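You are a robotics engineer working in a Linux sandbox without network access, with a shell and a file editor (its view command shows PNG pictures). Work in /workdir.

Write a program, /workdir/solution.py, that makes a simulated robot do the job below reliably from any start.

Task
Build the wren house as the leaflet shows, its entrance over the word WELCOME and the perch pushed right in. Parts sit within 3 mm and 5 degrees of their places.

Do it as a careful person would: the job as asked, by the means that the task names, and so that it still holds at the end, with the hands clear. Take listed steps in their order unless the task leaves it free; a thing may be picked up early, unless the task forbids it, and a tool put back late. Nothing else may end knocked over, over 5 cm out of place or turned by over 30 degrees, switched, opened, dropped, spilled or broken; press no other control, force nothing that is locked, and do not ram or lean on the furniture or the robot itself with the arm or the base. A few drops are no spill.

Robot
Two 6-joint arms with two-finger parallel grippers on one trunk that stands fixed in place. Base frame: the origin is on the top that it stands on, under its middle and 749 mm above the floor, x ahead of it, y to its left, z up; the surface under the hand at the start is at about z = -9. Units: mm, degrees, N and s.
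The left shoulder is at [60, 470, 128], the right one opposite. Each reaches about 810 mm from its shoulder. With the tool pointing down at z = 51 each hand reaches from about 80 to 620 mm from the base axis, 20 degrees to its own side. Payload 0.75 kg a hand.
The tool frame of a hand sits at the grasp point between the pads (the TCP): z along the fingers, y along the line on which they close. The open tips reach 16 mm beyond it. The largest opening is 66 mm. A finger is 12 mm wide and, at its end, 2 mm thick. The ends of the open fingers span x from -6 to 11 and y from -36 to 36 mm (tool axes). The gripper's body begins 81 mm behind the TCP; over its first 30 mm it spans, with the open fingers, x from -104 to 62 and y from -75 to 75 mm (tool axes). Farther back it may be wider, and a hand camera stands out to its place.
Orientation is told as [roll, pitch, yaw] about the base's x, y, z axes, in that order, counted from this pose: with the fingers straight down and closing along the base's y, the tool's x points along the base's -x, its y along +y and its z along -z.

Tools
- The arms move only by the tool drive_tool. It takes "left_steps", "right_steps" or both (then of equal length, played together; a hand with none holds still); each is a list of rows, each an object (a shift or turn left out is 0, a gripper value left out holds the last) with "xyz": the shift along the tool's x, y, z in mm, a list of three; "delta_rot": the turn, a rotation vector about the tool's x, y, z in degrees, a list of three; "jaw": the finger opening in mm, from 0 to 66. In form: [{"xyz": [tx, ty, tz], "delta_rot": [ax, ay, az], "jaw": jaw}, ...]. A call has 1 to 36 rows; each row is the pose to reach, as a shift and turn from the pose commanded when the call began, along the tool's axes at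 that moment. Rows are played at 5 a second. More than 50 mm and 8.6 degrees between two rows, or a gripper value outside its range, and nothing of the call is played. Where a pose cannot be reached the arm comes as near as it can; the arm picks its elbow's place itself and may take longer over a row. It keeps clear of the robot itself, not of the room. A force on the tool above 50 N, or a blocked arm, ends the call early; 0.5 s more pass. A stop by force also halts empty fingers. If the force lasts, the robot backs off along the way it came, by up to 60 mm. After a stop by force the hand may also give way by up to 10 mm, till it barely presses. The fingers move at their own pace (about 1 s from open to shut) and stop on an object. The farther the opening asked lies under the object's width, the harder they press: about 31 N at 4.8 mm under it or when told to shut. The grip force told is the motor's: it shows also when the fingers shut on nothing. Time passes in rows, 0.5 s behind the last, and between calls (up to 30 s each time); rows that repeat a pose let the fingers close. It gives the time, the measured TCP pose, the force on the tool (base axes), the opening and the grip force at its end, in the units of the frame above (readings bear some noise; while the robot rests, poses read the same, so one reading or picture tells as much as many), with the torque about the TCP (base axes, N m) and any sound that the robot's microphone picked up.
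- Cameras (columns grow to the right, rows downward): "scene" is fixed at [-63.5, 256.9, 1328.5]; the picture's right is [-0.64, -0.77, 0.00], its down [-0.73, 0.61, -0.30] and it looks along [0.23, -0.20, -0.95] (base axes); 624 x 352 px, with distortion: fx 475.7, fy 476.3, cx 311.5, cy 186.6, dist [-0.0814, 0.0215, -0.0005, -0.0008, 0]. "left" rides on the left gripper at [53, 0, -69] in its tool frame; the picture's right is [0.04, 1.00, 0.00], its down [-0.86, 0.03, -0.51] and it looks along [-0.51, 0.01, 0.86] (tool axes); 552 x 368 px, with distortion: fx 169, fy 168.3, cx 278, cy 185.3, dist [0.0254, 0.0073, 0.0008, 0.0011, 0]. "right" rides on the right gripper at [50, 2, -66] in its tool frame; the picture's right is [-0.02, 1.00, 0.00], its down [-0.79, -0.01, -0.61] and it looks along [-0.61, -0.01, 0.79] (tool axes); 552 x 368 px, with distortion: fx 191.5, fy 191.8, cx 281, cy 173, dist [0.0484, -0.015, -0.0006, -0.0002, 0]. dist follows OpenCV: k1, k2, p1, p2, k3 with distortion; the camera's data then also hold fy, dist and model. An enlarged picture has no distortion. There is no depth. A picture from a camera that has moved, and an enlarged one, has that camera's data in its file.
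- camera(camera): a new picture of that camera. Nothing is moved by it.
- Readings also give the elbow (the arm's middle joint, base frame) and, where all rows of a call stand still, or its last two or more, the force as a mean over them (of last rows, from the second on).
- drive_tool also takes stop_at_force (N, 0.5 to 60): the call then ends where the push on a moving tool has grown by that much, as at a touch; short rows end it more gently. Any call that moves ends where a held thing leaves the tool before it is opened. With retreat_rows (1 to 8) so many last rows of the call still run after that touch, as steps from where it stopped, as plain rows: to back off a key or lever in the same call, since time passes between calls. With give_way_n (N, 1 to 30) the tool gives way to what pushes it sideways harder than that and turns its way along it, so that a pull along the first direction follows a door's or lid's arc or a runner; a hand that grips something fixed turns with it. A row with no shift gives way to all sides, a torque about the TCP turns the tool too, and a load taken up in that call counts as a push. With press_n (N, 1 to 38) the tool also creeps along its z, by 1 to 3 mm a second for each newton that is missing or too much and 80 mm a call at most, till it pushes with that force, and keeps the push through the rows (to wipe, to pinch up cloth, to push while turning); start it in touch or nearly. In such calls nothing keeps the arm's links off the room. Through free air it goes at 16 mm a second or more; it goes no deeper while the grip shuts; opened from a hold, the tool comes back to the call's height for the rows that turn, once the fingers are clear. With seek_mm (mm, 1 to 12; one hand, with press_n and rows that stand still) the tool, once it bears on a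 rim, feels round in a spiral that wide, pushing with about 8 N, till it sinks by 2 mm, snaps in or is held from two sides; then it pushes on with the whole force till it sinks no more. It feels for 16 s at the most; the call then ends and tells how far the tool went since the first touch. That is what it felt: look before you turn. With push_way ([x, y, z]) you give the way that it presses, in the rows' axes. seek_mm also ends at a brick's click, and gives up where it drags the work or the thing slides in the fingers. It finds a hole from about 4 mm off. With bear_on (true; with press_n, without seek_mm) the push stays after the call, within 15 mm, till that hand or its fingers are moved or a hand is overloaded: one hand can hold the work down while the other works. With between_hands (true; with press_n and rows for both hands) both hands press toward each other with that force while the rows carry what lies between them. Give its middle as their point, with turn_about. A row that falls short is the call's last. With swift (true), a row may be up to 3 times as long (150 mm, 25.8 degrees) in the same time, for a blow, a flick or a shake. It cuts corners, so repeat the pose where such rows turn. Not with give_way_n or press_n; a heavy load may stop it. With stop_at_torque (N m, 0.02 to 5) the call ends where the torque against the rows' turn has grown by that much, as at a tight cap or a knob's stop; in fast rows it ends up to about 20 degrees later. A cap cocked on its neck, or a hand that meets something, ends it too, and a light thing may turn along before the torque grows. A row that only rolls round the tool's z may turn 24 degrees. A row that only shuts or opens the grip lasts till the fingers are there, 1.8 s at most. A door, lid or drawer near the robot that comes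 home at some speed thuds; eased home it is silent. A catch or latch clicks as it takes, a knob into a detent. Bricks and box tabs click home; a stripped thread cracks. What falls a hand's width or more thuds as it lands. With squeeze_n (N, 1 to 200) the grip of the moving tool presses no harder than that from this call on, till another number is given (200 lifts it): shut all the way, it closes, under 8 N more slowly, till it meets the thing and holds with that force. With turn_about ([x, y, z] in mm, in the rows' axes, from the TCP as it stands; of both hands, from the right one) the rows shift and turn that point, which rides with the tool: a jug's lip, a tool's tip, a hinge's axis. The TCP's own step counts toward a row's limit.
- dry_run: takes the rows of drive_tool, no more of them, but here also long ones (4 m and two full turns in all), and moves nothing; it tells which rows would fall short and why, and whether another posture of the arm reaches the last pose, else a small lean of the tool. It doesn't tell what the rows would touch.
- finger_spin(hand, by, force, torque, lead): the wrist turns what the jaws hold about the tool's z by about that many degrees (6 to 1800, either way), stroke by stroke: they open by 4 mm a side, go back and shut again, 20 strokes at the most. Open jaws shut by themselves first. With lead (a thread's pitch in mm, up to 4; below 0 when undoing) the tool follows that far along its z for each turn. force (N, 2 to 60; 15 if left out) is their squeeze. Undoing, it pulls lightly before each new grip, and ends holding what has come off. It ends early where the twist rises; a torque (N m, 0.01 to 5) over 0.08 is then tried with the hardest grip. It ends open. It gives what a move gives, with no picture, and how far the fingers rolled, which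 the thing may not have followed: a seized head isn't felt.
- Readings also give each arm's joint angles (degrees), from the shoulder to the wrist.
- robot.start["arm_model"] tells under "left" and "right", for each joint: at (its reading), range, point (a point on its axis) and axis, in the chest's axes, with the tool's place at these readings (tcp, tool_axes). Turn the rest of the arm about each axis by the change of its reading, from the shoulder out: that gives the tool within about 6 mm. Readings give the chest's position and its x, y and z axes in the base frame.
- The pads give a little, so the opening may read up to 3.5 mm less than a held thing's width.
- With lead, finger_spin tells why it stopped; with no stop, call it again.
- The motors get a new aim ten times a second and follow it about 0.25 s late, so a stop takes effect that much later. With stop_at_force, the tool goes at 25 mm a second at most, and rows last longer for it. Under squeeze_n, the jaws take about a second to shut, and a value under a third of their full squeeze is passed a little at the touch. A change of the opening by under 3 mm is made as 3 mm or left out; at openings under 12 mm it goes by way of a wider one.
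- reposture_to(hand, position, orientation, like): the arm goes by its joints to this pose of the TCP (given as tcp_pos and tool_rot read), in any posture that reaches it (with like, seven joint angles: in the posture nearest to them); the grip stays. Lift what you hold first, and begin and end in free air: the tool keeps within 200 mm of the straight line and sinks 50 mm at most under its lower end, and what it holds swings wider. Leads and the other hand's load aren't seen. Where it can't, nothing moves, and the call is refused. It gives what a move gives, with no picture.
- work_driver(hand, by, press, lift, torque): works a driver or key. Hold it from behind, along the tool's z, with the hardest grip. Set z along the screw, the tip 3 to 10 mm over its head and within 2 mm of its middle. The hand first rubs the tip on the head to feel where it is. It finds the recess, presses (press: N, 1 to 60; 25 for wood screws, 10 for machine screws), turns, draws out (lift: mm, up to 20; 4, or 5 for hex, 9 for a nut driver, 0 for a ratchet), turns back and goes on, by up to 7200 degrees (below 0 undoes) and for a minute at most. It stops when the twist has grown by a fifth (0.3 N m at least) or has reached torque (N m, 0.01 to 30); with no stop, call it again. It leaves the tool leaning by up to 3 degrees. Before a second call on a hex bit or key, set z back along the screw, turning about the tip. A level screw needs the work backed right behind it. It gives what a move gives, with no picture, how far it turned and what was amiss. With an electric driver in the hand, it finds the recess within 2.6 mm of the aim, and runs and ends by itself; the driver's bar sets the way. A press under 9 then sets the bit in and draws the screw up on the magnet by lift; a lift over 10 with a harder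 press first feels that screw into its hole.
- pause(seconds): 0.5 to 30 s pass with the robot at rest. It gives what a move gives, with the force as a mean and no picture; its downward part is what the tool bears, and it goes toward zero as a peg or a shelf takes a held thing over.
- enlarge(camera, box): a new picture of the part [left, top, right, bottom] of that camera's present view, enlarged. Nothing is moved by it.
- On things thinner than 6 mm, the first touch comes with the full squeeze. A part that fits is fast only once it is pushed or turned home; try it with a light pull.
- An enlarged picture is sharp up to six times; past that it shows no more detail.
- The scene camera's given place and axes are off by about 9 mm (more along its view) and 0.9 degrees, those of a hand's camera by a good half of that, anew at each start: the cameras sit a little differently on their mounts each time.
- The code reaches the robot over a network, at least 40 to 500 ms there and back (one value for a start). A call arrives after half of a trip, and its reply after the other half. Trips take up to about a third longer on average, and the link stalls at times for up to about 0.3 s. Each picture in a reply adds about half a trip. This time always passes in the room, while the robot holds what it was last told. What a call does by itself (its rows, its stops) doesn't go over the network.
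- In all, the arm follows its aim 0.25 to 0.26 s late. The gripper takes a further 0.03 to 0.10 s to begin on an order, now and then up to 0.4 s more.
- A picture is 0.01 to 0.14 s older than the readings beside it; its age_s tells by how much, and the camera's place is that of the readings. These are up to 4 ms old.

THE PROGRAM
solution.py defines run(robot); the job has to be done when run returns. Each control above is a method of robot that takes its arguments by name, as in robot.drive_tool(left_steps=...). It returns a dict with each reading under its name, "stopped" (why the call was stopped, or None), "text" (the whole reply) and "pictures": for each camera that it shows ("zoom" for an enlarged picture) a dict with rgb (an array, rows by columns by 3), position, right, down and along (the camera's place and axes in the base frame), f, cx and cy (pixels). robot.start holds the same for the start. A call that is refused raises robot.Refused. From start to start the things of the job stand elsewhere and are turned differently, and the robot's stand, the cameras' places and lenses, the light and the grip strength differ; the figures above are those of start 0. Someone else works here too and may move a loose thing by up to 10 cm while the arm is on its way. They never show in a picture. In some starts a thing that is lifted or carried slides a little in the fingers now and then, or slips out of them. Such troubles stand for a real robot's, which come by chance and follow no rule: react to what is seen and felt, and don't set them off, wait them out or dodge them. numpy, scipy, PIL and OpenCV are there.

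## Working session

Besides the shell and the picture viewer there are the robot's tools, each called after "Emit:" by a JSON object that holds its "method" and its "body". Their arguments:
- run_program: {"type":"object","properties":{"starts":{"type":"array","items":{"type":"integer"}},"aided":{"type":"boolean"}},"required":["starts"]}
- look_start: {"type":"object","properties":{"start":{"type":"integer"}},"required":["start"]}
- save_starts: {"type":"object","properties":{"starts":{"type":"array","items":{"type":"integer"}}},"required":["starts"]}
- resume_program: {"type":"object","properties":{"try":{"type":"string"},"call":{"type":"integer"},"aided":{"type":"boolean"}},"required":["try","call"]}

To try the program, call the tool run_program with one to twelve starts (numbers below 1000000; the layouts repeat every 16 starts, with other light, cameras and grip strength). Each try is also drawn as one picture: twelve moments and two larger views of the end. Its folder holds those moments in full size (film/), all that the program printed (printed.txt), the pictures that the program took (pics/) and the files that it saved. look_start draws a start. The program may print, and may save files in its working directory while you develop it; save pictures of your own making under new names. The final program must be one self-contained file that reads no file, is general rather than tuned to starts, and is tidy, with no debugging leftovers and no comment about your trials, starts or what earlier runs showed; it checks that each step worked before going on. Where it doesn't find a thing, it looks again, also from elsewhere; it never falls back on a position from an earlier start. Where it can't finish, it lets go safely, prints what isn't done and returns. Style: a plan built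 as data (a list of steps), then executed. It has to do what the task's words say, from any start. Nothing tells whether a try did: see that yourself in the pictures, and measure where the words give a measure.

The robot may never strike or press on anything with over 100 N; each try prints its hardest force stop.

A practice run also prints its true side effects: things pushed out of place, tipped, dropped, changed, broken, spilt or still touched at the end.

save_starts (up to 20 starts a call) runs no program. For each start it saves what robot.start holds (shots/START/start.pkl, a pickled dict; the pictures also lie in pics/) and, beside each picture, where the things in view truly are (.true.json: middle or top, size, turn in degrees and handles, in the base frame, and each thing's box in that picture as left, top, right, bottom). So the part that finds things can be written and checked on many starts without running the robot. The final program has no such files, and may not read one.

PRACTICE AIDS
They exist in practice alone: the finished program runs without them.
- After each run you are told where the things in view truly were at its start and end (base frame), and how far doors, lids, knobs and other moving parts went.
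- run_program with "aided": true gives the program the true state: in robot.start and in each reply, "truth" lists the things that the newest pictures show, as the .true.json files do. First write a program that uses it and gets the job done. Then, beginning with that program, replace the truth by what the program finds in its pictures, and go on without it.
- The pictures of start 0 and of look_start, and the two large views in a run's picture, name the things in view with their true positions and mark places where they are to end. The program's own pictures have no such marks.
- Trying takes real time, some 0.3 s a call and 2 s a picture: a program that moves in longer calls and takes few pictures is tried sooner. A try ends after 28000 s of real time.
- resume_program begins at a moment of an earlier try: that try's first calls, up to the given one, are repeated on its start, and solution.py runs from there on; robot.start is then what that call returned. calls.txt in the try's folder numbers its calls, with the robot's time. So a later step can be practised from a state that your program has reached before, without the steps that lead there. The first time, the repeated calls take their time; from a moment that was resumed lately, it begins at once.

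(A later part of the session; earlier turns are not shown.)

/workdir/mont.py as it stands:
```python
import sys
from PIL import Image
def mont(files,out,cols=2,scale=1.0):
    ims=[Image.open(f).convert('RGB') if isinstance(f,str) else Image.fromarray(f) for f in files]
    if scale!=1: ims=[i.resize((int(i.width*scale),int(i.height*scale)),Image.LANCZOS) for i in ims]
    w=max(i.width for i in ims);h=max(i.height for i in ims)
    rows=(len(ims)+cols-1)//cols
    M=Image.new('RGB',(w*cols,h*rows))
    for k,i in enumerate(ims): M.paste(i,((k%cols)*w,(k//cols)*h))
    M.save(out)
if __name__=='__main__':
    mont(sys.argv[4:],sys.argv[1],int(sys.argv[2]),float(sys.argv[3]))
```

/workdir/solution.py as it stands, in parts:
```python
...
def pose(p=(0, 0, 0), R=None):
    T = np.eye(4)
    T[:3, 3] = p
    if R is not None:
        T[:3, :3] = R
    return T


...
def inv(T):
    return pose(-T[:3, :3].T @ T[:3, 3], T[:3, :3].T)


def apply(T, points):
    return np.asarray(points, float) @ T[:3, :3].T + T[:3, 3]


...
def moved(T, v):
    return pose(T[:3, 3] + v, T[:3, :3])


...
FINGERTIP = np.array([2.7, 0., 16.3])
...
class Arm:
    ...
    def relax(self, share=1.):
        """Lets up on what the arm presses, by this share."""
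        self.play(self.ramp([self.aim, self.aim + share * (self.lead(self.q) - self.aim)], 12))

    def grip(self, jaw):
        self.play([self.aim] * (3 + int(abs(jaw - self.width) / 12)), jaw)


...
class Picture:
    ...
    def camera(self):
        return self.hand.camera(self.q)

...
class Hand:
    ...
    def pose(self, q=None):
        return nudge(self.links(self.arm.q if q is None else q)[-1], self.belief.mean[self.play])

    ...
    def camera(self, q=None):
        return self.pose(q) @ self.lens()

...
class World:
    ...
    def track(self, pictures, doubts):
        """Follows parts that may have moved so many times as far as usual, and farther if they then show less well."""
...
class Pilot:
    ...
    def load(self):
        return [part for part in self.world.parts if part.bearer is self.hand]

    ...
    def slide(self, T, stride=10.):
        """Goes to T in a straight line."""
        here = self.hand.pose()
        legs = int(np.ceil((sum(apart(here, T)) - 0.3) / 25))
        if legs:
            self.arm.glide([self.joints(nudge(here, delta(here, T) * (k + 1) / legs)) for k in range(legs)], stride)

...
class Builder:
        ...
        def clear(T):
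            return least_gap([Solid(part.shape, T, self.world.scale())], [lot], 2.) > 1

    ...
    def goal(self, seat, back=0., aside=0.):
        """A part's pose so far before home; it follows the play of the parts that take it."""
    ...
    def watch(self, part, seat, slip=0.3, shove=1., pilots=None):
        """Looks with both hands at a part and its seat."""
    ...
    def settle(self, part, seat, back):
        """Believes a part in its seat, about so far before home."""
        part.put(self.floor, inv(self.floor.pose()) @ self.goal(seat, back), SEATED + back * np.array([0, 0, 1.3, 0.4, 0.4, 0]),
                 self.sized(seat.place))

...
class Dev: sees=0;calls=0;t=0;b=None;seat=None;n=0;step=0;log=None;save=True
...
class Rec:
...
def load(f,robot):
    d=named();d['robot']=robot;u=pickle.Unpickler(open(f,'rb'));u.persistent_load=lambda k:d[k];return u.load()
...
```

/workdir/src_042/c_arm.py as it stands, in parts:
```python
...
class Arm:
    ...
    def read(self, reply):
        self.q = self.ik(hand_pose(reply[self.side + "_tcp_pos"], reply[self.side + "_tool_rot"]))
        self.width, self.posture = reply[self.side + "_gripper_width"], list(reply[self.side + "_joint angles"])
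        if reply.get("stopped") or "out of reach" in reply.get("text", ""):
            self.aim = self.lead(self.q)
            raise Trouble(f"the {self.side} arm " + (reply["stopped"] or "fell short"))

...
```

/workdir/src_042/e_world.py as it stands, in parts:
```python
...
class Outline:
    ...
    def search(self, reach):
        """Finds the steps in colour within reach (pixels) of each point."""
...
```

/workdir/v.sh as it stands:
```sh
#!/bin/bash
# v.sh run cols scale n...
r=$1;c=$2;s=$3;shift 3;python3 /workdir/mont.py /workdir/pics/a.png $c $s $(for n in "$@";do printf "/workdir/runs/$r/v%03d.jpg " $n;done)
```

```bash
cd /workdir && cat dev/hook.py; cat build.sh; for d in runs/04[12]*; do python3 - $d <<'P'
import sys,re
t=open(sys.argv[1]+'/log.txt').read()
out=[]
for st in (11,12):
    m=re.search(rf'STEP {st} .*?(?=STEP {st+1} |\Z)',t,re.S)
    if not m: continue
    L=m.group(0).splitlines()
    g=[l for l in L if ' grasp ' in l][-1]
    S=[l for l in L if 'lips' in l]
    idx=[i for i,l in enumerate(L) if 'letgo' in l]
    pre=[l for l in L[:idx[0]] if 'lips' in l][-2] if idx else S[-2]
    out.append(re.search(r'tip \[[^]]*\] z \[[^]]*\]',g).group(0)+' '+re.search(r'lips .*ang',pre).group(0)[5:-4])
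print(sys.argv[1][-3:],' | '.join(out).replace('  ',' '))
P
done
```

```text
# ======== development hook ========
import pickle,time,io,os,traceback,sys
cv2.setNumThreads(1)
np.set_printoptions(suppress=True,linewidth=200,precision=1)
def heading(T): return np.degrees(np.arctan2(T[1,0],T[0,0]))
class Dev: sees=0;calls=0;t=0;b=None;seat=None;n=0;step=0;log=None;save=True
def note(*a): print(f'{Dev.calls}|{Dev.t:.0f}s',*a,file=Dev.log,flush=True)
class Rec:
    def __init__(s,robot):
        s.r=robot;s.start=robot.start;s.Refused=robot.Refused;s.f=open('rec.pkl','wb');pickle.dump(dict(robot.start),s.f)
    def __getattr__(s,name):
        def call(**kw):
            try: r=getattr(s.r,name)(**kw)
            except s.Refused as e: note('REFUSED',name,str(e)[:200]);raise
            if name=='reposture_to' and r['t']-Dev.t>4: note('slow hop',r['t']-Dev.t)
            Dev.calls+=1;Dev.last=r;Dev.t=r.get('t',Dev.t);pickle.dump((name,kw,{k:v for k,v in r.items() if k!='pictures'}),s.f);s.f.flush()
            if r.get('stopped'): note('STOPPED',r['stopped'])
            for l in r['text'].splitlines():
                if 'sound' in l.lower() or 'heard' in l.lower(): note('SOUND',l[:150])
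            return r
        return call
def named():
    d={'c'+k:v for k,v in globals().items() if isinstance(v,type) and v.__module__==Builder.__module__}
    d.update({'s'+k:v for k,v in SHAPES.items()},TR=TRUNK,SH=SHOULDER,LE=LEAFLET);d.update({'p%d'%k:s.seat for k,s in enumerate(PLAN) if s.seat});return d
def dump(b,f):
    ids={id(v):k for k,v in named().items()};ids[id(Dev.b.world.robot)]='robot'
    p=pickle.Pickler(open(f,'wb'));p.persistent_id=lambda o:ids.get(id(o));p.dump((b,Dev.calls,Dev.n))
def load(f,robot):
    d=named();d['robot']=robot;u=pickle.Unpickler(open(f,'rb'));u.persistent_load=lambda k:d[k];return u.load()
def draw_over(w,pic):
    im=pic.rgb.copy()
    for o in w.outlines([pic],w.parts):
        o.search(3)
        for u,h in zip(o.uv,o.hits()): cv2.circle(im,tuple(np.round(u*16).astype(int)),9,(0,255,255) if h>.5 else (255,0,255),-1,cv2.LINE_AA,4)
    return cv2.resize(im,(552,372))
def wrap_method(cls,name,after):
    f=getattr(cls,name,None)
    if f is None: return
    def g(*a,**k):
        r=f(*a,**k);after(r,*a,**k);return r
    setattr(cls,name,g)
def after_see(r,w,pictures,loose=(),*a,**k):
    Dev.n+=1;s='W'*(Dev.sees-1)+' '.join(f'{p.kind[:5]}={r.get(p,0):.2f}' for p in loose)
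    for p in loose:
        if p.bearer is not None and Dev.seat and p.kind==Dev.seat.kind:
            s+=' lips '+' '.join(map(str,Dev.b.lips(p,Dev.seat)))+' ang '+str(rotvec(inv(Dev.b.goal(Dev.seat))@p.pose()))+' d'+str(w.belief.mean[p.slots])
        else: s+=' @'+str(np.r_[p.pose()[:3,3],heading(p.pose())])
    note('see',Dev.n,' '.join(s.split()).replace('[ ','['))
    if len(pictures)<=2 and Dev.save:
        im=np.hstack([draw_over(w,p) for p in pictures]);cv2.putText(im,str(Dev.n),(4,16),0,.55,(255,255,0),2)
        cv2.imwrite(f'v{Dev.n:03d}.jpg',im[...,::-1],[1,92])
wrap_method(World,'track',after_see)
Picture.__getstate__=lambda s:{**{k:v for k,v in s.__dict__.items() if k not in('smooth','rgb')},'png':cv2.imencode('.png',s.rgb,[cv2.IMWRITE_PNG_COMPRESSION,1])[1]}
def _set(s,d):
    s.__dict__.update(d);s.rgb=cv2.imdecode(s.__dict__.pop('png'),1);s.smooth=cv2.GaussianBlur(s.rgb.astype(np.float32),(0,0),0.8)
Picture.__setstate__=_set
_see=World.track
def see_saved(w,pictures,*a,**k):
    if Dev.save: dump((Dev.b,pictures,a,k,Dev.seat),f's{Dev.n+1:03d}.pkl')
    Dev.sees=0;return _see(w,pictures,*a,**k)
wrap_method(World,'see',lambda *a:setattr(Dev,'sees',Dev.sees+1))
World.track=see_saved
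wrap_method(Builder,'choose',lambda g,b,*a,**k:g.pilot and note('grasp',g.pilot.arm.side,round(g.cost,1),'jaw',round(g.jaw),'tip',apply(g.grip,FINGERTIP),'z',g.grip[:3,2],'q',g.pilot.hand.joints_for(b.goal(Dev.seat)@g.seat_twin@g.grip).round()))
wrap_method(Arm,'grip',lambda r,a,j:j==0 and note('grip',a.width))
wrap_method(Builder,'enter',lambda r,*a:r or note('enter',r))
for _m in('hold_out','set_down','reckon','refind'): wrap_method(Builder,_m,lambda r,b,p,*a,_m=_m:note('DID',_m,p.pose()[:3].ravel() if _m=='refind' else ''))
wrap_method(Builder,'let_go',lambda *a:note('letgo'))
wrap_method(Builder,'tamp',lambda r,*a:note('tamp'))
wrap_method(Pilot,'press',lambda r,*a:a[-1] and note('urge',a[-1]))
wrap_method(Arm,'lean',lambda r,a,q,f,*k:note(' lean',a.side[0],round(np.linalg.norm(f)),'off',delta(a.fk(q)@pose(FINGERTIP),a.fk(a.q)@pose(FINGERTIP)),'trim',a.trim,'F',np.round(Dev.last[a.side+'_force'])))
class Inj: flat=set();drop={};move=set();rows=0;rng=None
_play=Arm.play
def play_inj(a,aims,jaw=None):
    load=Dev.b and [p for p in Dev.b.world.parts if isinstance(p.bearer,Hand) and p.bearer.arm is a]
    if load and jaw is None and Dev.step in Inj.drop:
        n=Inj.drop[Dev.step]
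        if n<len(aims):
            del Inj.drop[Dev.step];_play(a,aims[:n+1]);note('INJ drop at',load[0].solid().middle);a.grip(a.width+6);a.grip(0);Inj.last=a.width;raise Trouble('left the tool')
        Inj.drop[Dev.step]-=len(aims)
    _play(a,aims,jaw)
Arm.play=play_inj
_pick=Builder.pick
def pick_inj(b,g):
    r=_pick(b,g);p=g.pilot
    if Dev.step in Inj.flat:
        Inj.flat.discard(Dev.step);F=pose(FINGERTIP);T=p.hand.pose()@F;ax=unit(np.cross(T[:3,1],UP))
        Ts=[nudge(T,np.r_[0,0,-15,ax*s*25])@inv(F) for s in Inj.rng.permutation([1,-1])]
        p.slide(max(Ts,key=lambda T:min(5,p.arm.room(p.hand.joints_for(T)))));note('INJ flat');p.arm.grip(p.arm.width+25);p.slide(moved(p.hand.pose(),UP*50));p.arm.grip(0);raise Trouble('left the tool')
    return r
Builder.pick=pick_inj
def inject_move(b,k):
    r=Inj.rng;w=b.world
    p=b.floor if k<0 or k==1 else b.choose(PLAN[k].seat).part
    T0=p.pose();obs=[q.solid() for q in w.parts if q not in p.family()]+w.fixtures
    for _ in range(300):
        T=nudge(T0,np.r_[r.uniform(30,100)*rot(z=r.uniform(0,360))[0],0,0,r.uniform(-20,20)])
        if least_gap([Solid(p.shape,T,w.scale())],obs,20.)>=20 and 170<T[0,3]<430: break
    p.put(None,T,RESTING/8);note('INJ move',p.kind,T0[:3,3],'believed',T[:3,3])
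wrap_method(Builder,'refind',lambda r,b,p:FAULTS and note('TRUTH',p.solid().middle,str([t for t in Dev.last.get('truth',[]) if p.kind.split()[-1] in str(t)])[:400]))
def run(robot):
    if FAULTS:
        r=Inj.rng=np.random.default_rng(int(robot.start['pictures']['scene']['rgb'].sum()));exec(FAULTS)
    Dev.log=open('log.txt','w');robot=Rec(robot);first=0;t0=time.time()
    if RESUME:
        first=RESUME[1];b,Dev.calls,Dev.n=load(f'/workdir/runs/{RESUME[0]}/state{first}.pkl',robot)
    else: b=Builder(robot)
    Dev.b=b
    for p in b.pilots:
        q=p.arm.q;p.arm.read(robot.start)
        if abs(q-p.arm.q).max()>1: p.arm.aim=p.arm.lead(p.arm.q)
    for k,step in list(enumerate(PLAN))[first:LAST]:
        Dev.seat=step.seat;Dev.step=k;dump(b,f'state{k}.pkl');note('STEP',k,step.title,f'real {time.time()-t0:.0f} cpu {time.process_time():.0f}')
        for m in(k,-k):
            if k and m in Inj.move: inject_move(b,m)
        try: e=b.carry_out(step)
        except Exception: note(traceback.format_exc());print(traceback.format_exc()[-600:]);return
        if e: print('FAILED step',k,e);note('FAILED',e);break
    else:
        dump(b,f'state{k+1}.pkl');note('END')
        note('OFF',' '.join('%s %.1f/%.1f'%(p.kind[:3],*apart(p.pose()@pose(p.shape.middle),b.floor.pose()@b.sized(s.place)@pose(p.shape.middle))) for s,p in b.fitted.items()))
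    b.withdraw()
def _init(s,*a):
    if Dev.log: note('TROUBLE',*a)
Trouble.__init__=_init
#!/bin/bash
# usage: build.sh [last_step] [run_dir step]   |  build.sh final
cd /workdir
if [ "$1" = final ]; then cat src/*.py > solution.py; exit; fi
R=None; [ -n "$2" ] && R="('$2',$3)" && grep "STEP $3 \|END" runs/$2/log.txt | head -1
{ cat src/*.py; echo "LAST=${1:-99};RESUME=$R;FAULTS=\"$FAULTS\""; cat dev/hook.py; } > solution.py
python3 -c "import ast;ast.parse(open('solution.py').read())"
145 tip [ 0.  0. -1.5] z [ 0. 0. -1.] [-0.3 -0.6 8.4] [0.1 -0.6 8.4] | tip [0. 0. 0.3] z [-0. -0.3 -0.9] [0.1 0.6 8. ] [0.2 0.6 8.1]
147 tip [ 0.  0. -1.6] z [ 0. 0. -1.] [-0.3 -0.1 8.1] [-0.5 -0.1 8.1] | tip [0. 0. 0.3] z [-0. -0.3 -0.9] [0. -0.1 9. ] [-0.4 -0.1 8.6]
148 tip [ 0.  0. -1.4] z [ 0. 0. -1.] [-0.1 -0.6 7. ] [-0.4 -0.6 6.4] | tip [ 0. 11.2 0.3] z [ 0. -0.2 -1. ] [-0.3 -0.2 7.1] [0.1 -0.3 8.1]
149 tip [ 0.  0. -1.4] z [ 0. 0. -1.] [0.1 0.3 7.5] [-0.3 0.3 7.4] | tip [0. 0. 0.3] z [ 0.  0.2 -1. ] [0.2 -0.7 7.6] [-0.1 -0.7 6.5]
151 tip [ 0.  0. -1.6] z [ 0. 0. -1.] [0.3 -0.1 9. ] [-0.5 -0.1 9.4] | tip [ 0.  0. -1.6] z [ 0.  0.2 -1. ] [0.4 -1.1 9.7] [0.4 -1.1 9.7]
152 tip [ 0.  0. -1.4] z [ 0. 0. -1.] [-0.2 -0.7 7.7] [-0.6 -0.7 7.8] | tip [ 0. 11.4 0.3] z [ 0. -0.2 -1. ] [0.2 -0.3 7.3] [0.1 -0.3 7.1]
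154 tip [ -0. -12.  -1.5] z [ 0. 0. -1.] [0.5 -0.3 7.9] [0.8 -0.3 7.7] | tip [ 0. 12.  0.3] z [ 0. -0.3 -0.9] [0.2 -0.7 8.5] [0.1 -0.7 7.6]
156 tip [ 0.  0. -1.4] z [ 0. 0. -1.] [-0. -0.3 7.2] [-0.4 -0.3 6.8] | tip [ -0. -11.5  0.3] z [ 0.  0.2 -1. ] [0.3 -0.1 7.9] [-0.5 -0.2 7.2]
158 tip [ 0.  0. -1.6] z [ 0. 0. -1.] [-0.6 -0.5 8.5] [-0.2 -0.5 8.8] | tip [0. 0. 0.3] z [ 0.  0.3 -0.9] [0.4 -0.6 8. ] [0.3 -0.6 7.6]
160 tip [ 0.  0. -1.5] z [ 0. 0. -1.] [-0.4 -0.4 7.8] [-0.3 -0.4 7.7] | tip [ 0. 12.1 -1.5] z [ 0. -0.2 -1. ] [-0. 0.1 7.8] [-0.5 0.1 7.8]
162 tip [ 0.  0. -1.5] z [ 0. 0. -1.] [-0.1 -0.5 8.1] [-0.3 -0.5 7.1] | tip [0. 0. 0.3] z [ 0.  0.2 -1. ] [0.4 0.4 8.1] [-0.4 0.4 8.2]
166 tip [ 0.  0. -1.5] z [ 0. 0. -1.] [-0.2 0. 7.5] [-0.4 0. 8. ] | tip [0. 0. 0.3] z [-0. -0.3 -0.9] [0.4 -1. 7.8] [0.7 -1. 8. ]
169 tip [ 0.  0. -1.6] z [ 0. 0. -1.] [0.1 -0.2 8.5] [-0.1 -0.2 8.7] | tip [ 0.  0. -1.6] z [ 0.  0.3 -0.9] [0.5 0. 8.6] [-0. 0. 7.8]
171 tip [0. 0. 0.3] z [ 0. 0. -1.] [0.3 -0.8 8.1] [0.2 -0.8 8.2] | tip [0. 0. 0.3] z [ 0.  0.3 -0.9] [0.5 0.1 8.8] [-0.5 0.1 8.6]
173 tip [ 0.  0. -1.6] z [ 0. 0. -1.] [-0. 0.1 7.7] [-0.4 0.1 8.3] | tip [ 0. 12.5 0.3] z [ 0. -0.3 -0.9] [0. 0.5 4.5] [0.3 0.5 4.7]
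175 tip [ 0.  0. -1.5] z [ 0. 0. -1.] [-0.3 0. 8. ] [-0.2 0. 7.6] | tip [ 0. 11.9 -1.5] z [ 0. -0.2 -1. ] [-0. -0.6 8.4] [-0. -0.6 7.9]
177 tip [ 0.  0. -1.5] z [ 0. 0. -1.] [-0.3 -0.6 7.9] [-0.5 -0.6 7.2] | tip [ 0. 12.2 -1.5] z [ 0. -0.2 -1. ] [-0. -0.8 8.8] [-0.1 -0.8 8.6]
178 tip [ 0.  0. -1.5] z [ 0. 0. -1.] [-0. 0.2 8.2] [-0.5 0.2 8.3] | tip [0. 0. 0.3] z [ 0.  0.2 -1. ] [0.7 0.1 8.7] [0.1 0.1 8.3]
179 tip [ 0.  0. -1.6] z [ 0. 0. -1.] [0.6 -0. 8.5] [0.3 -0. 8.7] | tip [0. 0. 0.3] z [ 0.  0.3 -0.9] [0.6 -0.8 8.8] [0.2 -0.8 8.2]
181 tip [0. 0. 0.3] z [ 0. 0. -1.] [0.4 -0.3 7.5] [0.1 -0.3 9.2] | tip [ 0. 11.4 0.3] z [ 0. -0.2 -1. ] [0.2 -0.5 6.6] [-0.2 -0.5 6.5]
183 tip [ 0.  0. -1.6] z [ 0. 0. -1.] [0.2 0.1 9.1] [0.1 0.1 9.5] | tip [ 0. 12.9 -1.6] z [ 0. -0.2 -1. ] [-0.4 -1.1 8.8] [-0.3 -1.1 8.5]
184 tip [ 0.  0. -1.4] z [ 0. 0. -1.] [-0.3 0.3 7.1] [-0. 0.3 7.9] | tip [0. 0. 0.3] z [-0. -0.3 -0.9] [0.4 -0.8 8. ] [0.1 -0.8 9.1]
188 tip [ 0.  0. -1.4] z [ 0. 0. -1.] [-0.2 -0.6 5.4] [-0.5 -0.6 5.2] | tip [ -0. -11.5 -1.4] z [ 0.  0.2 -1. ] [0.1 -0.4 8.7] [-0.4 -0.4 8.8]
190 tip [ 0.  0. -1.6] z [ 0. 0. -1.] [-0.2 -0.7 8.6] [-0.4 -0.7 8.5] | tip [0. 0. 0.3] z [ 0.  0.3 -0.9] [0.5 -0.7 8.7] [0.4 -0.7 8.5]
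```

```bash
cd /workdir && cat src/e_world.py
```

```text
# ---------------------------------------------------------------- what is where

def twists(origin, axes=np.eye(3)):
    """The motion (about the base origin) of a mm along and a degree about each of three axes through a point."""
    spin = np.radians(axes)
    return np.block([[axes, np.cross(origin, spin.T).T], [np.zeros((3, 3)), spin]])


class Belief:
    """A Kalman filter over everything that isn't known exactly."""

    def __init__(self):
        self.mean, self.cov = np.zeros(0), np.zeros((0, 0))

    def add(self, sigmas):
        slots = len(self.mean) + np.arange(len(sigmas))
        self.mean, self.cov = np.pad(self.mean, (0, len(sigmas))), np.pad(self.cov, (0, len(sigmas)))
        self.loosen(slots, sigmas)
        return slots

    def loosen(self, slots, sigmas, keep=1.):
        self.mean[slots] *= keep
        self.cov[slots] *= keep
        self.cov[:, slots] *= keep
        spread = np.diag(sigmas) if np.ndim(sigmas) == 1 else sigmas
        self.cov[np.ix_(slots, slots)] += spread @ spread.T

    def columns(self, slots, block):
        full = np.zeros((len(block), len(self.mean)))
        full[:, slots] = block
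        return full

    def posterior(self, H):
        cov = np.linalg.solve(np.eye(len(H)) + self.cov @ H, self.cov)
        return (cov + cov.T) / 2

    def step(self, prior, H, g):
        """One Gauss-Newton step on normal equations that were set up at the present mean."""
        self.mean = prior + self.posterior(H) @ (g + H @ (self.mean - prior))


class Hand:
    """Where an arm's tool and camera truly are: the readings, corrected by what the pictures have shown."""

    PLAY = np.array([0.6, 0.6, 0.6, 0.15, 0.15, 0.15])

    def __init__(self, belief, arm):
        self.belief, self.arm = belief, arm
        self.base = belief.add([3., 3., 3., 0.3, 0.3, 0.3])
        self.joints = belief.add([0.4, 0.6, 0.8, 3.5, 3.5, 3.5])
        self.play = belief.add(self.PLAY)
        self.mount = belief.add([3.5, 3.5, 4., 0.4, 0.4, 0.4])
        self.seen_at, self.cast = arm.q, np.zeros(2)

    def stand(self):
        return nudge(pose(self.arm.shoulder), self.belief.mean[self.base]) @ pose(-self.arm.shoulder)

    def links(self, q):
        stand = self.stand()
        return [stand @ T for T in self.arm.links(q + self.belief.mean[self.joints])]

    def pose(self, q=None):
        return nudge(self.links(self.arm.q if q is None else q)[-1], self.belief.mean[self.play])

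    def joints_for(self, T):
        play = self.belief.mean[self.play]
        return self.arm.ik(inv(self.stand()) @ nudge(T, -play)) - self.belief.mean[self.joints]

    def motions(self, q=None):
        links = self.links(self.arm.q if q is None else q)
        joints = [twists(T[:3, 3], T[:3, :3])[:, k] for T, k in zip(links, (5, 4, 4, 5, 4, 5))]
        block = np.c_[twists(self.arm.shoulder), np.transpose(joints), twists(links[-1][:3, 3])]
        return self.belief.columns(np.r_[self.base, self.joints, self.play], block)

    def lens(self):
        return nudge(self.arm.told_mount, self.belief.mean[self.mount])

    def camera(self, q=None):
        return self.pose(q) @ self.lens()

    def camera_motions(self, q):
        return self.motions(q) + self.belief.columns(self.mount, twists(self.camera(q)[:3, 3], self.pose(q)[:3, :3]))

    def fingers(self, q, width):
        return [Solid(shape, self.pose(q) @ shift(y=side * width / 2)) for side, shape in FINGERS.items()]

    def solids(self, q, width):
        return self.fingers(q, width) + [Solid(PALM, self.pose(q)), Solid(FOREARM, self.links(q)[2])]

    def arrive(self, q):
        """What the correction leaves unexplained changes with the posture."""
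        mm, degrees = apart(self.arm.fk(self.seen_at), self.arm.fk(q))
        way = (mm + 2 * degrees) / 120.
        keep = np.exp(-way ** 2 - 0.3 * way)
        self.belief.loosen(self.play, self.PLAY * np.sqrt(1 - keep ** 2), keep)
        self.seen_at = q


class Solid:
    """A shape at a place."""

    def __init__(self, shape, T, scale=1.):
        self.shape, self.T, self.scale = shape, T, scale
        self.middle, self.radius = self.outward(shape.middle), shape.radius * scale

    def outward(self, points):
        return apply(self.T, points * self.scale)

    def inward(self, points):
        return apply(inv(self.T), points) / self.scale

    def lowest(self):
        return self.outward(self.shape.hull)[:, 2].min()

    def hides(self, eye, points):
        eye = self.inward(eye)
        rays = self.inward(points) - eye
        lengths = np.linalg.norm(rays, axis=1)
        rays, towards = unit(rays), self.shape.middle - eye
        near = np.flatnonzero(towards @ towards - (rays @ towards) ** 2 < self.shape.radius ** 2)
        hidden = np.zeros(len(points), bool)
        if len(near):
            planes, starts = self.shape.planes, self.shape.starts
            slopes = rays[near] @ planes[:, :3].T + 1e-12
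            cuts = -(planes[:, :3] @ eye + planes[:, 3] + 0.03) / slopes
            enter = np.maximum.reduceat(np.where(slopes < 0, cuts, 0), starts, 1)
            leave = np.minimum.reduceat(np.where(slopes > 0, cuts, 1e9), starts, 1)
            hidden[near] = ((enter < leave) & (enter < lengths[near, None] - 0.2)).any(1)
        return hidden

    def gaps(self, points, limit):
        """At least how far each point is from the solid, up to the limit."""
        local, gaps = self.inward(points), np.full(len(points), float(limit))
        near = (abs(local - self.shape.middle) < self.shape.half + limit).all(1)
        if near.any():
            heights = local[near] @ self.shape.planes[:, :3].T + self.shape.planes[:, 3]
            gaps[near] = np.minimum(np.maximum.reduceat(heights, self.shape.starts, 1).min(1) * self.scale, limit)
        return gaps

    def overlaps(self, other):
        return any((a.gaps(b.outward(b.shape.core), 1) < 0).mean() > 0.15 for a, b in ((self, other), (other, self)))


RESTING = np.array([4., 4., 4., 0.3, 0.3, 3.])          # how well a part is known that has just been spotted
FALLEN = np.array([4., 4., 4., 4., 4., 3.])             # and one that may lean on something
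NUDGED = np.array([1., 1., 0.05, 0.02, 0.02, 0.6])      # how a thing on the work top may have moved
GRIPPED = np.array([1.5, 0.7, 1.5, 1.5, 3., 1.5])       # how well a part's place in the fingers is known
SEATED = np.array([0.3, 0.3, 0.3, 0.3, 0.3, 0.3])       # the play of a part in its seat
PLUGGED = np.array([0.1, 0.1, 1.5, 0.6, 0.6, 0.])       # how the perch may have moved in its hole


class Part:
    """A part of the kit. Its bearer is a hand, the house's floor, or None for the work top."""

    def __init__(self, world, kind):
        self.world, self.belief, self.kind = world, world.belief, kind
        self.slots = self.belief.add(np.ones(6))
        self.put(None, pose(), np.ones(6))

    @property
    def shape(self):
        return SHAPES[self.kind]

    def put(self, bearer, T, sigmas, pivot=None):
        """Believes the part at T, give or take sigmas along and about the pivot's axes; both in the bearer's frame."""
        self.bearer, self.shown = bearer, 0.85
        self.pivot = pose(T[:3, 3]) if pivot is None else pivot
        self.rest = inv(self.pivot) @ T
        self.loosen(sigmas, 0.)

    def loosen(self, sigmas, keep=1.):
        spread = np.diag(sigmas)
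        if self.kind in ROUND:
            spread[3:] -= np.outer(self.rest[:3, 2], self.rest[:3, 2]) @ spread[3:]
        self.belief.loosen(self.slots, spread, keep)

    def local(self):
        return self.pivot @ nudge(pose(), self.belief.mean[self.slots]) @ self.rest

    def pose(self):
        return self.bearer.pose() @ self.local() if self.bearer else self.local()

    def motions(self):
        T = (self.bearer.pose() if self.bearer else pose()) @ self.pivot @ pose(self.belief.mean[self.slots[:3]])
        own = self.belief.columns(self.slots, twists(T[:3, 3], T[:3, :3]))
        return own + self.bearer.motions() if self.bearer else own

    def family(self):
        return [self] + [part for part in self.world.parts if part.bearer is self]

    def on_work_top(self):
        return self.solid().lowest() < self.world.table + 3.5

    def between_rails(self):
        racked = self.kind in WALLS and self.bearer is None and self.local()[2, 2] > 0.9
        return racked & (self.shape.points[:, 2] < RAIL_HEIGHT)

    def solid(self):
        return Solid(self.shape, self.pose(), self.world.scale())


class Outline:
    """The edges of a part that a picture ought to show, and the edges that it does show near them."""

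    SPACING, MOST = 5., 260
    QUIRKS = np.array([0.08, 0.08, 0.08, 0.06, 0.06, 0.06, 0.15, 0.5])     # errors that all its points share

    def __init__(self, picture, part, screens):
        self.picture, self.part = picture, part
        shape, solid, camera = part.shape, part.solid(), picture.camera()
        M = inv(camera) @ solid.T
        view = unit(solid.inward(camera[:3, 3]) - shape.points)
        a, b = (view * shape.n1).sum(1), (view * shape.n2).sum(1)
        keep = np.flatnonzero(((a * b < 0) | shape.sharp & (np.minimum(a, b) > 0.08)) & ~part.between_rails())
        seen = apply(M, shape.points[keep] * solid.scale)
        along = picture.project(seen + shape.STEP * shape.tangents[keep] @ M[:3, :3].T) - picture.project(seen)
        length = np.linalg.norm(along, axis=1) * picture.shows(seen, 5)
        chosen = shape.rank[keep] < length / max(self.SPACING, length.sum() / self.MOST)
        keep, seen, along = keep[chosen], seen[chosen], along[chosen]
        for screen in screens:
            chosen = ~screen.hides(camera[:3, 3], apply(camera, seen))
            keep, seen, along = keep[chosen], seen[chosen], along[chosen]
        self.points, self.paints, self.rim = shape.points[keep], shape.paints[keep], (a * b)[keep] < 0
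        self.uv, self.along = picture.project(seen), unit(along)
        self.across = self.along[:, ::-1] * (-1, 1)
        out = shape.n1[keep] + shape.n2[keep]
        self.across *= np.where(((picture.project(seen + 0.2 * out @ M[:3, :3].T) - self.uv) * self.across).sum(1) < 0, -1, 1)[:, None]
        side = unit(np.cross(view[keep], shape.tangents[keep]))
        lean = (side * out).sum(1)
        bevel = shape.bevel * (self.paints == shape.paint)
        self.points = self.points - side * (bevel * np.where(self.rim, lean - np.sign(lean), 0.3 * lean))[:, None]
        self.trust = np.where(self.rim, 1., 1 / (1 + 2 * bevel))

    def __len__(self):
        return len(self.points)

    def linearize(self):
        """How far each point has moved across its edge, and how that changes with the part's motion, size and bulge."""
        picture, solid, camera = self.picture, self.part.solid(), self.picture.camera()
        places = solid.outward(self.points)
        seen = apply(inv(camera), places)
        uv = picture.project(seen)
        slope = np.stack([((picture.project(seen + 0.01 * axis) - uv) * self.across).sum(1) * 100 for axis in camera[:3, :3]], 1)
        centre = places.mean(0)
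        self.drift = ((uv - self.uv) * self.across).sum(1)
        self.J = np.c_[slope, np.radians(np.cross(places - centre, slope)),
                       (slope * (places - solid.T[:3, 3])).sum(1) / 100, self.rim]
        motions = self.part.motions() - picture.hand.camera_motions(picture.q)
        self.chain = np.vstack([np.linalg.solve(twists(centre), motions), self.part.belief.columns(self.part.world.size, [[1.], [0.]])])

    def search(self, reach):
        """Finds the steps in colour within reach (pixels) of each point."""
        picture, self.reach = self.picture, reach
        offsets = np.arange(-reach - 4, reach + 5)
        line = self.uv[:, None] + offsets[None, :, None] * self.across[:, None]
        strips = [picture.sample(picture.smooth, line + k * self.along[:, None]) for k in (-2.2, -0.7, 0.7, 2.2)]
        colour, sideways = sum(strips) / 4, (strips[3] - strips[0])[:, 4:-4] / 2.2
        rise = np.linalg.norm(colour[:, 4:-2] - colour[:, 2:-4], axis=-1)
        before, here, after = rise[:, :-2], rise[:, 1:-1], rise[:, 2:]
        self.offsets = offsets[4:-4] + np.clip(0.5 * (before - after) / np.minimum(before - 2 * here + after, -1e-6), -0.5, 0.5)
        clear = (here - np.linalg.norm(sideways, axis=-1) - 1.) / (colour[:, 4:-4].mean(-1) + 40)
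        inner, outer = (picture.likeness(c, self.paints[:, None]) for c in (colour[:, 1:-7], colour[:, 7:-1]))
        fitting = np.where(self.rim[:, None], inner * (1 - 0.5 * outer), 0.6 * np.maximum(inner, outer))
        self.evidence = ((here > before) & (here >= after)) * np.clip(clear / 0.1, 0, 1) * (0.25 + 0.75 * fitting)

    def match(self, tolerance):
        """The miss to the likeliest edge at each point, and that edge's weight."""
        miss = self.offsets - self.drift[:, None]
        weight = self.evidence / (1 + (miss / tolerance) ** 2) ** 2
        best = weight.argmax(1)[:, None]
        return np.take_along_axis(miss, best, 1)[:, 0], np.take_along_axis(weight, best, 1)[:, 0]

    def equations(self, tolerance, slack):
        miss, weight = self.match(tolerance)
        weighed = self.J.T * weight * self.trust / (0.5 * tolerance) ** 2
        H, g = weighed @ self.J, weighed @ miss
        doubt = np.linalg.inv(np.eye(8) + H * (self.QUIRKS + np.pad(slack, (0, 2))) ** 2)
        return self.chain.T @ doubt @ H @ self.chain, self.chain.T @ doubt @ g

    def hits(self, tolerance=1.5):
        return (((abs(self.offsets - self.drift[:, None]) < tolerance) * self.evidence).max(1) / 0.5).clip(0, 1)


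class World:
    """The hands and the parts, kept in step with the pictures."""

    def __init__(self, robot):
        self.robot, self.belief = robot, Belief()
        self.left, self.right = self.hands = [Hand(self.belief, Arm(robot, side)) for side in ("left", "right")]
        self.size = self.belief.add([5.])
        self.parts, self.probe, self.table = [], Part(self, "pot"), -5.
        self.fixtures = [Solid(TRUNK, pose())] + [Solid(SHOULDER, pose(hand.arm.shoulder)) for hand in self.hands]

    def scale(self):
        return 1 + self.belief.mean[self.size[0]] / 100

    def other(self, hand):
        return self.right if hand is self.left else self.left

    def outlines(self, pictures, parts):
        solids, outlines = [part.solid() for part in dict.fromkeys(self.parts + parts)], []
        for picture in pictures:
            screens = picture.hand.fingers(picture.q, picture.width) + solids
            screens += self.other(picture.hand).solids(*picture.other_arm)
            outlines += [Outline(picture, part, screens) for part in parts if picture.may_show(part.solid())]
        outlines = [outline for outline in outlines if len(outline) >= 6]
        for outline in outlines:
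            outline.linearize()
        return outlines

    def spread(self, outline, cov):
        """By how many pixels the outline may be off."""
        return np.sqrt(np.percentile(((outline.J @ (outline.chain @ cov @ outline.chain.T)) * outline.J).sum(1), 90) + 1e-9)

    def align(self, pictures, part):
        """Searches the whole range in which a part (with all it bears) may lie for the place where its edges show."""
        belief, random = self.belief, np.random.default_rng(0)
        slots = np.r_[part.slots, self.size]
        root = np.linalg.cholesky(belief.cov[np.ix_(slots, slots)] + 1e-6 * np.eye(7))
        start = belief.mean[slots].copy()
        for width in (1.3, 0.4):
            outlines = self.outlines(pictures, part.family())
            if not outlines:
                return
            J = np.vstack([o.J @ o.chain[:, slots] for o in outlines]) @ root
            reach = int(np.clip(2.5 * width * np.percentile(np.linalg.norm(J, axis=1), 90), 5, 70))
            for outline in outlines:
                outline.search(reach)
            evidence = np.pad(np.vstack([o.evidence for o in outlines]), ((0, 0), (20, 20))).astype(np.float32)
            stride = 1 + len(J) // 600
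            J, evidence = J[::stride], evidence[::stride]
            gone = np.linalg.solve(root, belief.mean[slots] - start)
            best = np.zeros((1, 7))
            for blur in np.geomspace(max(reach / 7, 1.5), 1., 8):
                jitter = width * 7 * blur / reach * (1 if len(best) == 1 else 0.3)
                guesses = np.vstack([best, best[random.integers(len(best), size=700)] + random.normal(0, jitter, (700, 7))])
                soft = np.max([np.roll(evidence, k, 1) * np.exp(-0.5 * (k / blur) ** 2) for k in range(-int(2 * blur), int(2 * blur) + 1)], 0)
                columns = np.clip(np.rint(J @ guesses.T) + reach + 20, 0, soft.shape[1] - 1).astype(int)
                scores = np.take_along_axis(soft, columns, 1).sum(0) - 0.002 * len(J) * ((guesses + gone) ** 2).sum(1)
                best = guesses[np.argsort(-scores)[:25]]
            belief.mean[slots] += root @ best[0]

    def see(self, pictures, loose=(), parts=None):
        """Fits the belief to pictures; tells for each part, with all it bears, which share of the edges shows."""
        belief = self.belief
        for picture in pictures:
            picture.hand.arrive(picture.q)
        roaming = any(abs(picture.q - picture.hand.seen_at).max() > 1 for picture in pictures)
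        prior = belief.mean.copy()
        for part in loose:
            self.align(pictures, part)
        cov = belief.cov.copy()
        for part in loose:
            cov[part.slots] = cov[:, part.slots] = 0
        for last in (False, True):
            outlines = self.outlines(pictures, self.parts if parts is None else parts)
            spreads = [1.5 if last else np.clip(1.5 * self.spread(o, cov), 2.5, 10) for o in outlines]
            for outline, spread in zip(outlines, spreads):
                outline.search(int(2 * (spread + roaming) + 1))
            for progress in (0., 1.) if last else (0., 0.3, 0.6, 0.9):
                H, g = np.zeros_like(cov), np.zeros_like(prior)
                for outline, spread in zip(outlines, spreads):
                    more = outline.equations(spread ** (1 - progress) * 1.2 ** progress + roaming, Hand.PLAY * roaming)
                    H, g = H + more[0], g + more[1]
                belief.step(prior, H, g)
                for outline in outlines:
                    outline.linearize()
        belief.cov = belief.posterior(H)
        hits = defaultdict(list)
        for outline in outlines:
            for owner in (outline.part, outline.part.bearer):
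                hits[owner].extend(outline.hits())
        return defaultdict(float, {part: sum(found) / (len(found) + 5) for part, found in hits.items()})

    def track(self, pictures, doubts):
        """Follows parts that may have moved so many times as far as usual, and farther if they then show less well."""
        belief, tries = self.belief, []
        for picture in pictures:
            picture.hand.arrive(picture.q)
        mean, cov, poor = belief.mean, belief.cov, []
        for wide in (0, 3, 8):
            belief.mean, belief.cov = mean.copy(), cov.copy()
            for part, doubt in doubts.items():
                more = wide * (part in poor)
                slack = PLUGGED if part.kind == "perch" and part.bearer in self.parts else GRIPPED
                part.loosen(slack * (doubt + more) if part.bearer else NUDGED * (doubt + more) + 0.6 * bool(more))
                for rider in part.family()[1:]:
                    rider.loosen(SEATED / 4 * (doubt + min(more, 3)) * (1, 1, 1, 1 + 2 * (rider.kind in GABLES), 1, 1))
            shown = self.see(pictures, list(doubts))
            tries.append((sum(shown[part] for part in doubts) - 0.03 * np.sqrt(wide), belief.mean, belief.cov, shown))
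            poor += [part for part in doubts if shown[part] < part.shown - 0.12]
            if all(shown[part] >= part.shown - 0.12 for part in poor):
                break
        _, belief.mean, belief.cov, shown = max(tries, key=lambda result: result[0])
        for part in doubts:
            part.shown = max((part.shown + shown[part]) / 2, 0.7)
        return shown
```

```bash
cd /workdir && cat > dev/x173.py <<'P'

def run(robot):
    Dev.log=open('log.txt','w');robot=Rec(robot)
    (b,pictures,a,k,seat),Dev.calls,Dev.n=load('/workdir/runs/042_start173/s157.pkl',robot)
    Dev.b=b;Dev.seat=seat;Dev.step=12
    b.world.track(pictures,*a,**k)
    p=b.right;part=p.load()[0];arm=p.arm
    def truth(tag):
        t=robot.camera(camera='left').get('truth',[])
        print(tag,'w',arm.width,'tip',apply(inv(b.goal(seat))@p.hand.pose(),FINGERTIP),[(x['name'][:9],np.round(x.get('middle',x.get('top')),1).tolist()) for x in t if any(n in x['name'] for n in('gable','floor'))])
    def look(tag):
        try: b.watch(part,seat,0.3,3.)
        except Trouble as e: print('trouble',e);b.lost.clear()
        truth(tag)
    truth('held')
    arm.relax();arm.grip(arm.width+seat.opening)
    b.settle(part,seat,1.5);b.fitted[seat]=part
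    start,back=p.hand.pose(),b.goal(seat)[:3,2]
    look('open')
    p.slide(moved(start,back*10));look('up10')
    p.slide(start);look('down')
    arm.relax();arm.grip(arm.width+5);look('wider')
    p.slide(moved(start,back*10));look('up10')
P
./build.sh; cat dev/x173.py >> solution.py; head -c 700 shots/0/pics/*left.true.json
```

```text
{"time_s": 0.0, "things": [{"name": "wren house floor", "centre": [334.0, -75.0, 7.0], "size": [161.0, 181.0, 32.0], "yaw": -94.0, "tilt": 0, "foot_top_z": [-9.0, 23.0], "box": [31, 16, 223, 176]}, {"name": "entrance gable", "centre": [370.0, 228.0, 61.0], "size": [137.0, 16.0, 124.0], "yaw": 87.0, "tilt": 0, "foot_top_z": [-1.0, 122.0], "box": [316, 131, 454, 183]}, {"name": "plain gable", "centre": [406.0, 223.0, 61.0], "size": [137.0, 16.0, 124.0], "yaw": -96.0, "tilt": 0, "foot_top_z": [-1.0, 122.0], "box": [311, 150, 432, 196]}, {"name": "side board", "centre": [303.0, 295.0, 19.0], "size": [106.0, 10.0, 40.0], "yaw": 87.0, "tilt": 0, "foot_top_z": [-1.0, 39.0], "box": [380, 78, 494, 98
```

```bash
cd /workdir && sed -i "s/np.round(x.get('middle',x.get('top')),1).tolist()/x['centre']/" dev/x173.py && ./build.sh; cat dev/x173.py >> solution.py
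```

```text
(no output)
```

Emit:
{"method": "resume_program", "body": {"try": "042_start173", "call": 756, "aided": true}}

```text
start 173: the program ran to its end; ended at 865 s after 23 calls; force stops 0; side effects: wren ridge is still touched; picture: runs/043_start173/film.png
truly, at the start (base frame, mm): wren house floor middle [369.0, 15.0, 15.0], turned -93.0 degrees; entrance gable middle [401.0, 307.0, 71.0], turned 91.0 degrees; plain gable middle [468.0, 308.0, 71.0], turned -89.0 degrees; side board middle [327.0, 372.0, 28.0], turned 91.0 degrees; side board middle [329.0, 239.0, 28.0], turned 92.0 degrees; side board middle [265.0, 371.0, 28.0], turned -89.0 degrees; side board middle [267.0, 238.0, 28.0], turned -89.0 degrees; roof slat middle [433.0, -111.0, 18.0], turned -69.0 degrees; roof slat middle [428.0, -193.0, 18.0], turned 90.0 degrees; roof slat middle [444.0, -267.0, 18.0], turned -90.0 degrees; roof slat middle [459.0, -339.0, 18.0], turned 79.0 degrees; ridge beam middle [264.0, -193.0, 28.0], turned 92.0 degrees; chimney pot middle [312.0, -190.0, 25.0], turned -31.0 degrees; perch middle [275.0, -357.0, 12.0], turned 83.0 degrees; roof rack middle [379.0, -233.0, 6.0], turned -89.0 degrees; wall rack middle [364.0, 307.0, 9.0], turned -89.0 degrees
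truly, at the end (base frame, mm): wren house floor middle [250.0, 33.0, 15.0], turned 0.0 degrees; entrance gable middle [251.0, -9.0, 82.0], turned 1.0 degrees; plain gable middle [249.0, 108.0, 81.0], turned -179.0 degrees; roof slat middle [185.0, 49.0, 111.0], turned 1.0 degrees; roof slat middle [281.0, 51.0, 135.0], turned -179.0 degrees; roof slat middle [220.0, 49.0, 135.0], turned 1.0 degrees; roof slat middle [315.0, 51.0, 111.0], turned 1.0 degrees; ridge beam middle [249.0, 51.0, 160.0], turned -89.0 degrees; chimney pot middle [313.0, -191.0, 25.0], turned -31.0 degrees; perch middle [276.0, -359.0, 13.0], turned 83.0 degrees; wall rack middle [364.0, 307.0, 9.0], turned -89.0 degrees; roof rack middle [380.0, -235.0, 6.0], turned -89.0 degrees; wren house leaflet middle [634.0, 41.0, 131.0], turned -89.0 degrees
held w 40.4 tip [  0.  -11.1   7.5] [('wren hous', [248.0, 34.0, 15.0]), ('entrance ', [247.0, -9.0, 81.0]), ('plain gab', [247.0, 108.0, 81.0])]
open w 45.8 tip [ -2.1 -11.2   7.2] [('wren hous', [248.0, 34.0, 15.0]), ('entrance ', [248.0, -8.0, 81.0]), ('plain gab', [248.0, 108.0, 81.0])]
up10 w 46.4 tip [-2.9 -9.8 10.6] [('wren hous', [251.0, 34.0, 15.0]), ('entrance ', [251.0, -8.0, 85.0]), ('plain gab', [250.0, 108.0, 82.0])]
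down w 46.0 tip [ -2.3 -11.3   7.2] [('wren hous', [251.0, 34.0, 15.0]), ('entrance ', [251.0, -9.0, 82.0]), ('plain gab', [250.0, 107.0, 81.0])]
wider w 50.9 tip [ -0.4 -11.5   7.9] [('wren hous', [250.0, 33.0, 15.0]), ('entrance ', [250.0, -9.0, 81.0]), ('plain gab', [249.0, 107.0, 81.0])]
up10 w 51.1 tip [ -4.4 -10.9  14. ] [('wren hous', [250.0, 33.0, 15.0]), ('entrance ', [251.0, -9.0, 82.0]), ('plain gab', [249.0, 108.0, 81.0])]
```

```bash
cd /workdir; cut -c1-200 runs/043_start173/log.txt; ./v.sh 043_start173 1 0.7 158 159 161 162
```

```text
756|0s see 157 floor=0.75 slat=0.93 @[252.5 32.4 14.3 0. ] lips [0. 0.5 4.5] [0.3 0.5 4.7] ang [0.1 -8.7 -0.2] d[0.1 -0.3 0.9 0.1 -3.4 0. ]
761|852s see 158 floor=0.76 slat=0.95 @[253.1 32.9 14.4 0.2] lips [0.5 0.2 2.2] [0.7 0.2 2.4] ang [0.1 -6.6 -0.1] d[0.8 0.2 0.9 0.1 -6.6 -0.3]
765|855s see 159 floor=0.64 slat=0.94 @[254.6 33.2 15.2 0.1] lips [0.4 1.3 6. ] [0.4 1.2 3.2] ang [-1.3 -8.2 0.1] d[0.5 0.2 3.1 -1.3 -8.2 -0.3]
769|857s see 160 floor=0.78 slat=0.95 @[255.9 31.9 14.8 0.6] lips [0.2 0.4 3.2] [0.3 0.4 3.5] ang [0.1 -6.2 -0.1] d[0.6 0.2 1.8 0.1 -6.2 -0.4]
774|861s see 161 floor=0.77 slat=0.83 @[255. 31.8 14.7 0.7] lips [1.7 1.2 0.4] [1.3 1.2 1.7] ang [0.6 -1.9 0.2] d[2.1 0.8 -0.4 0.7 -1.9 -0.2]
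778|863s see 162 WWfloor=0.61 slat=0.92 @[255.7 32.7 14.8 1.3] lips [0.8 0.4 0.5] [0.8 0.4 0.5] ang [0. -0.3 -0. ] d[1.5 0.3 -1. 0.1 -0.3 -0.3]
```

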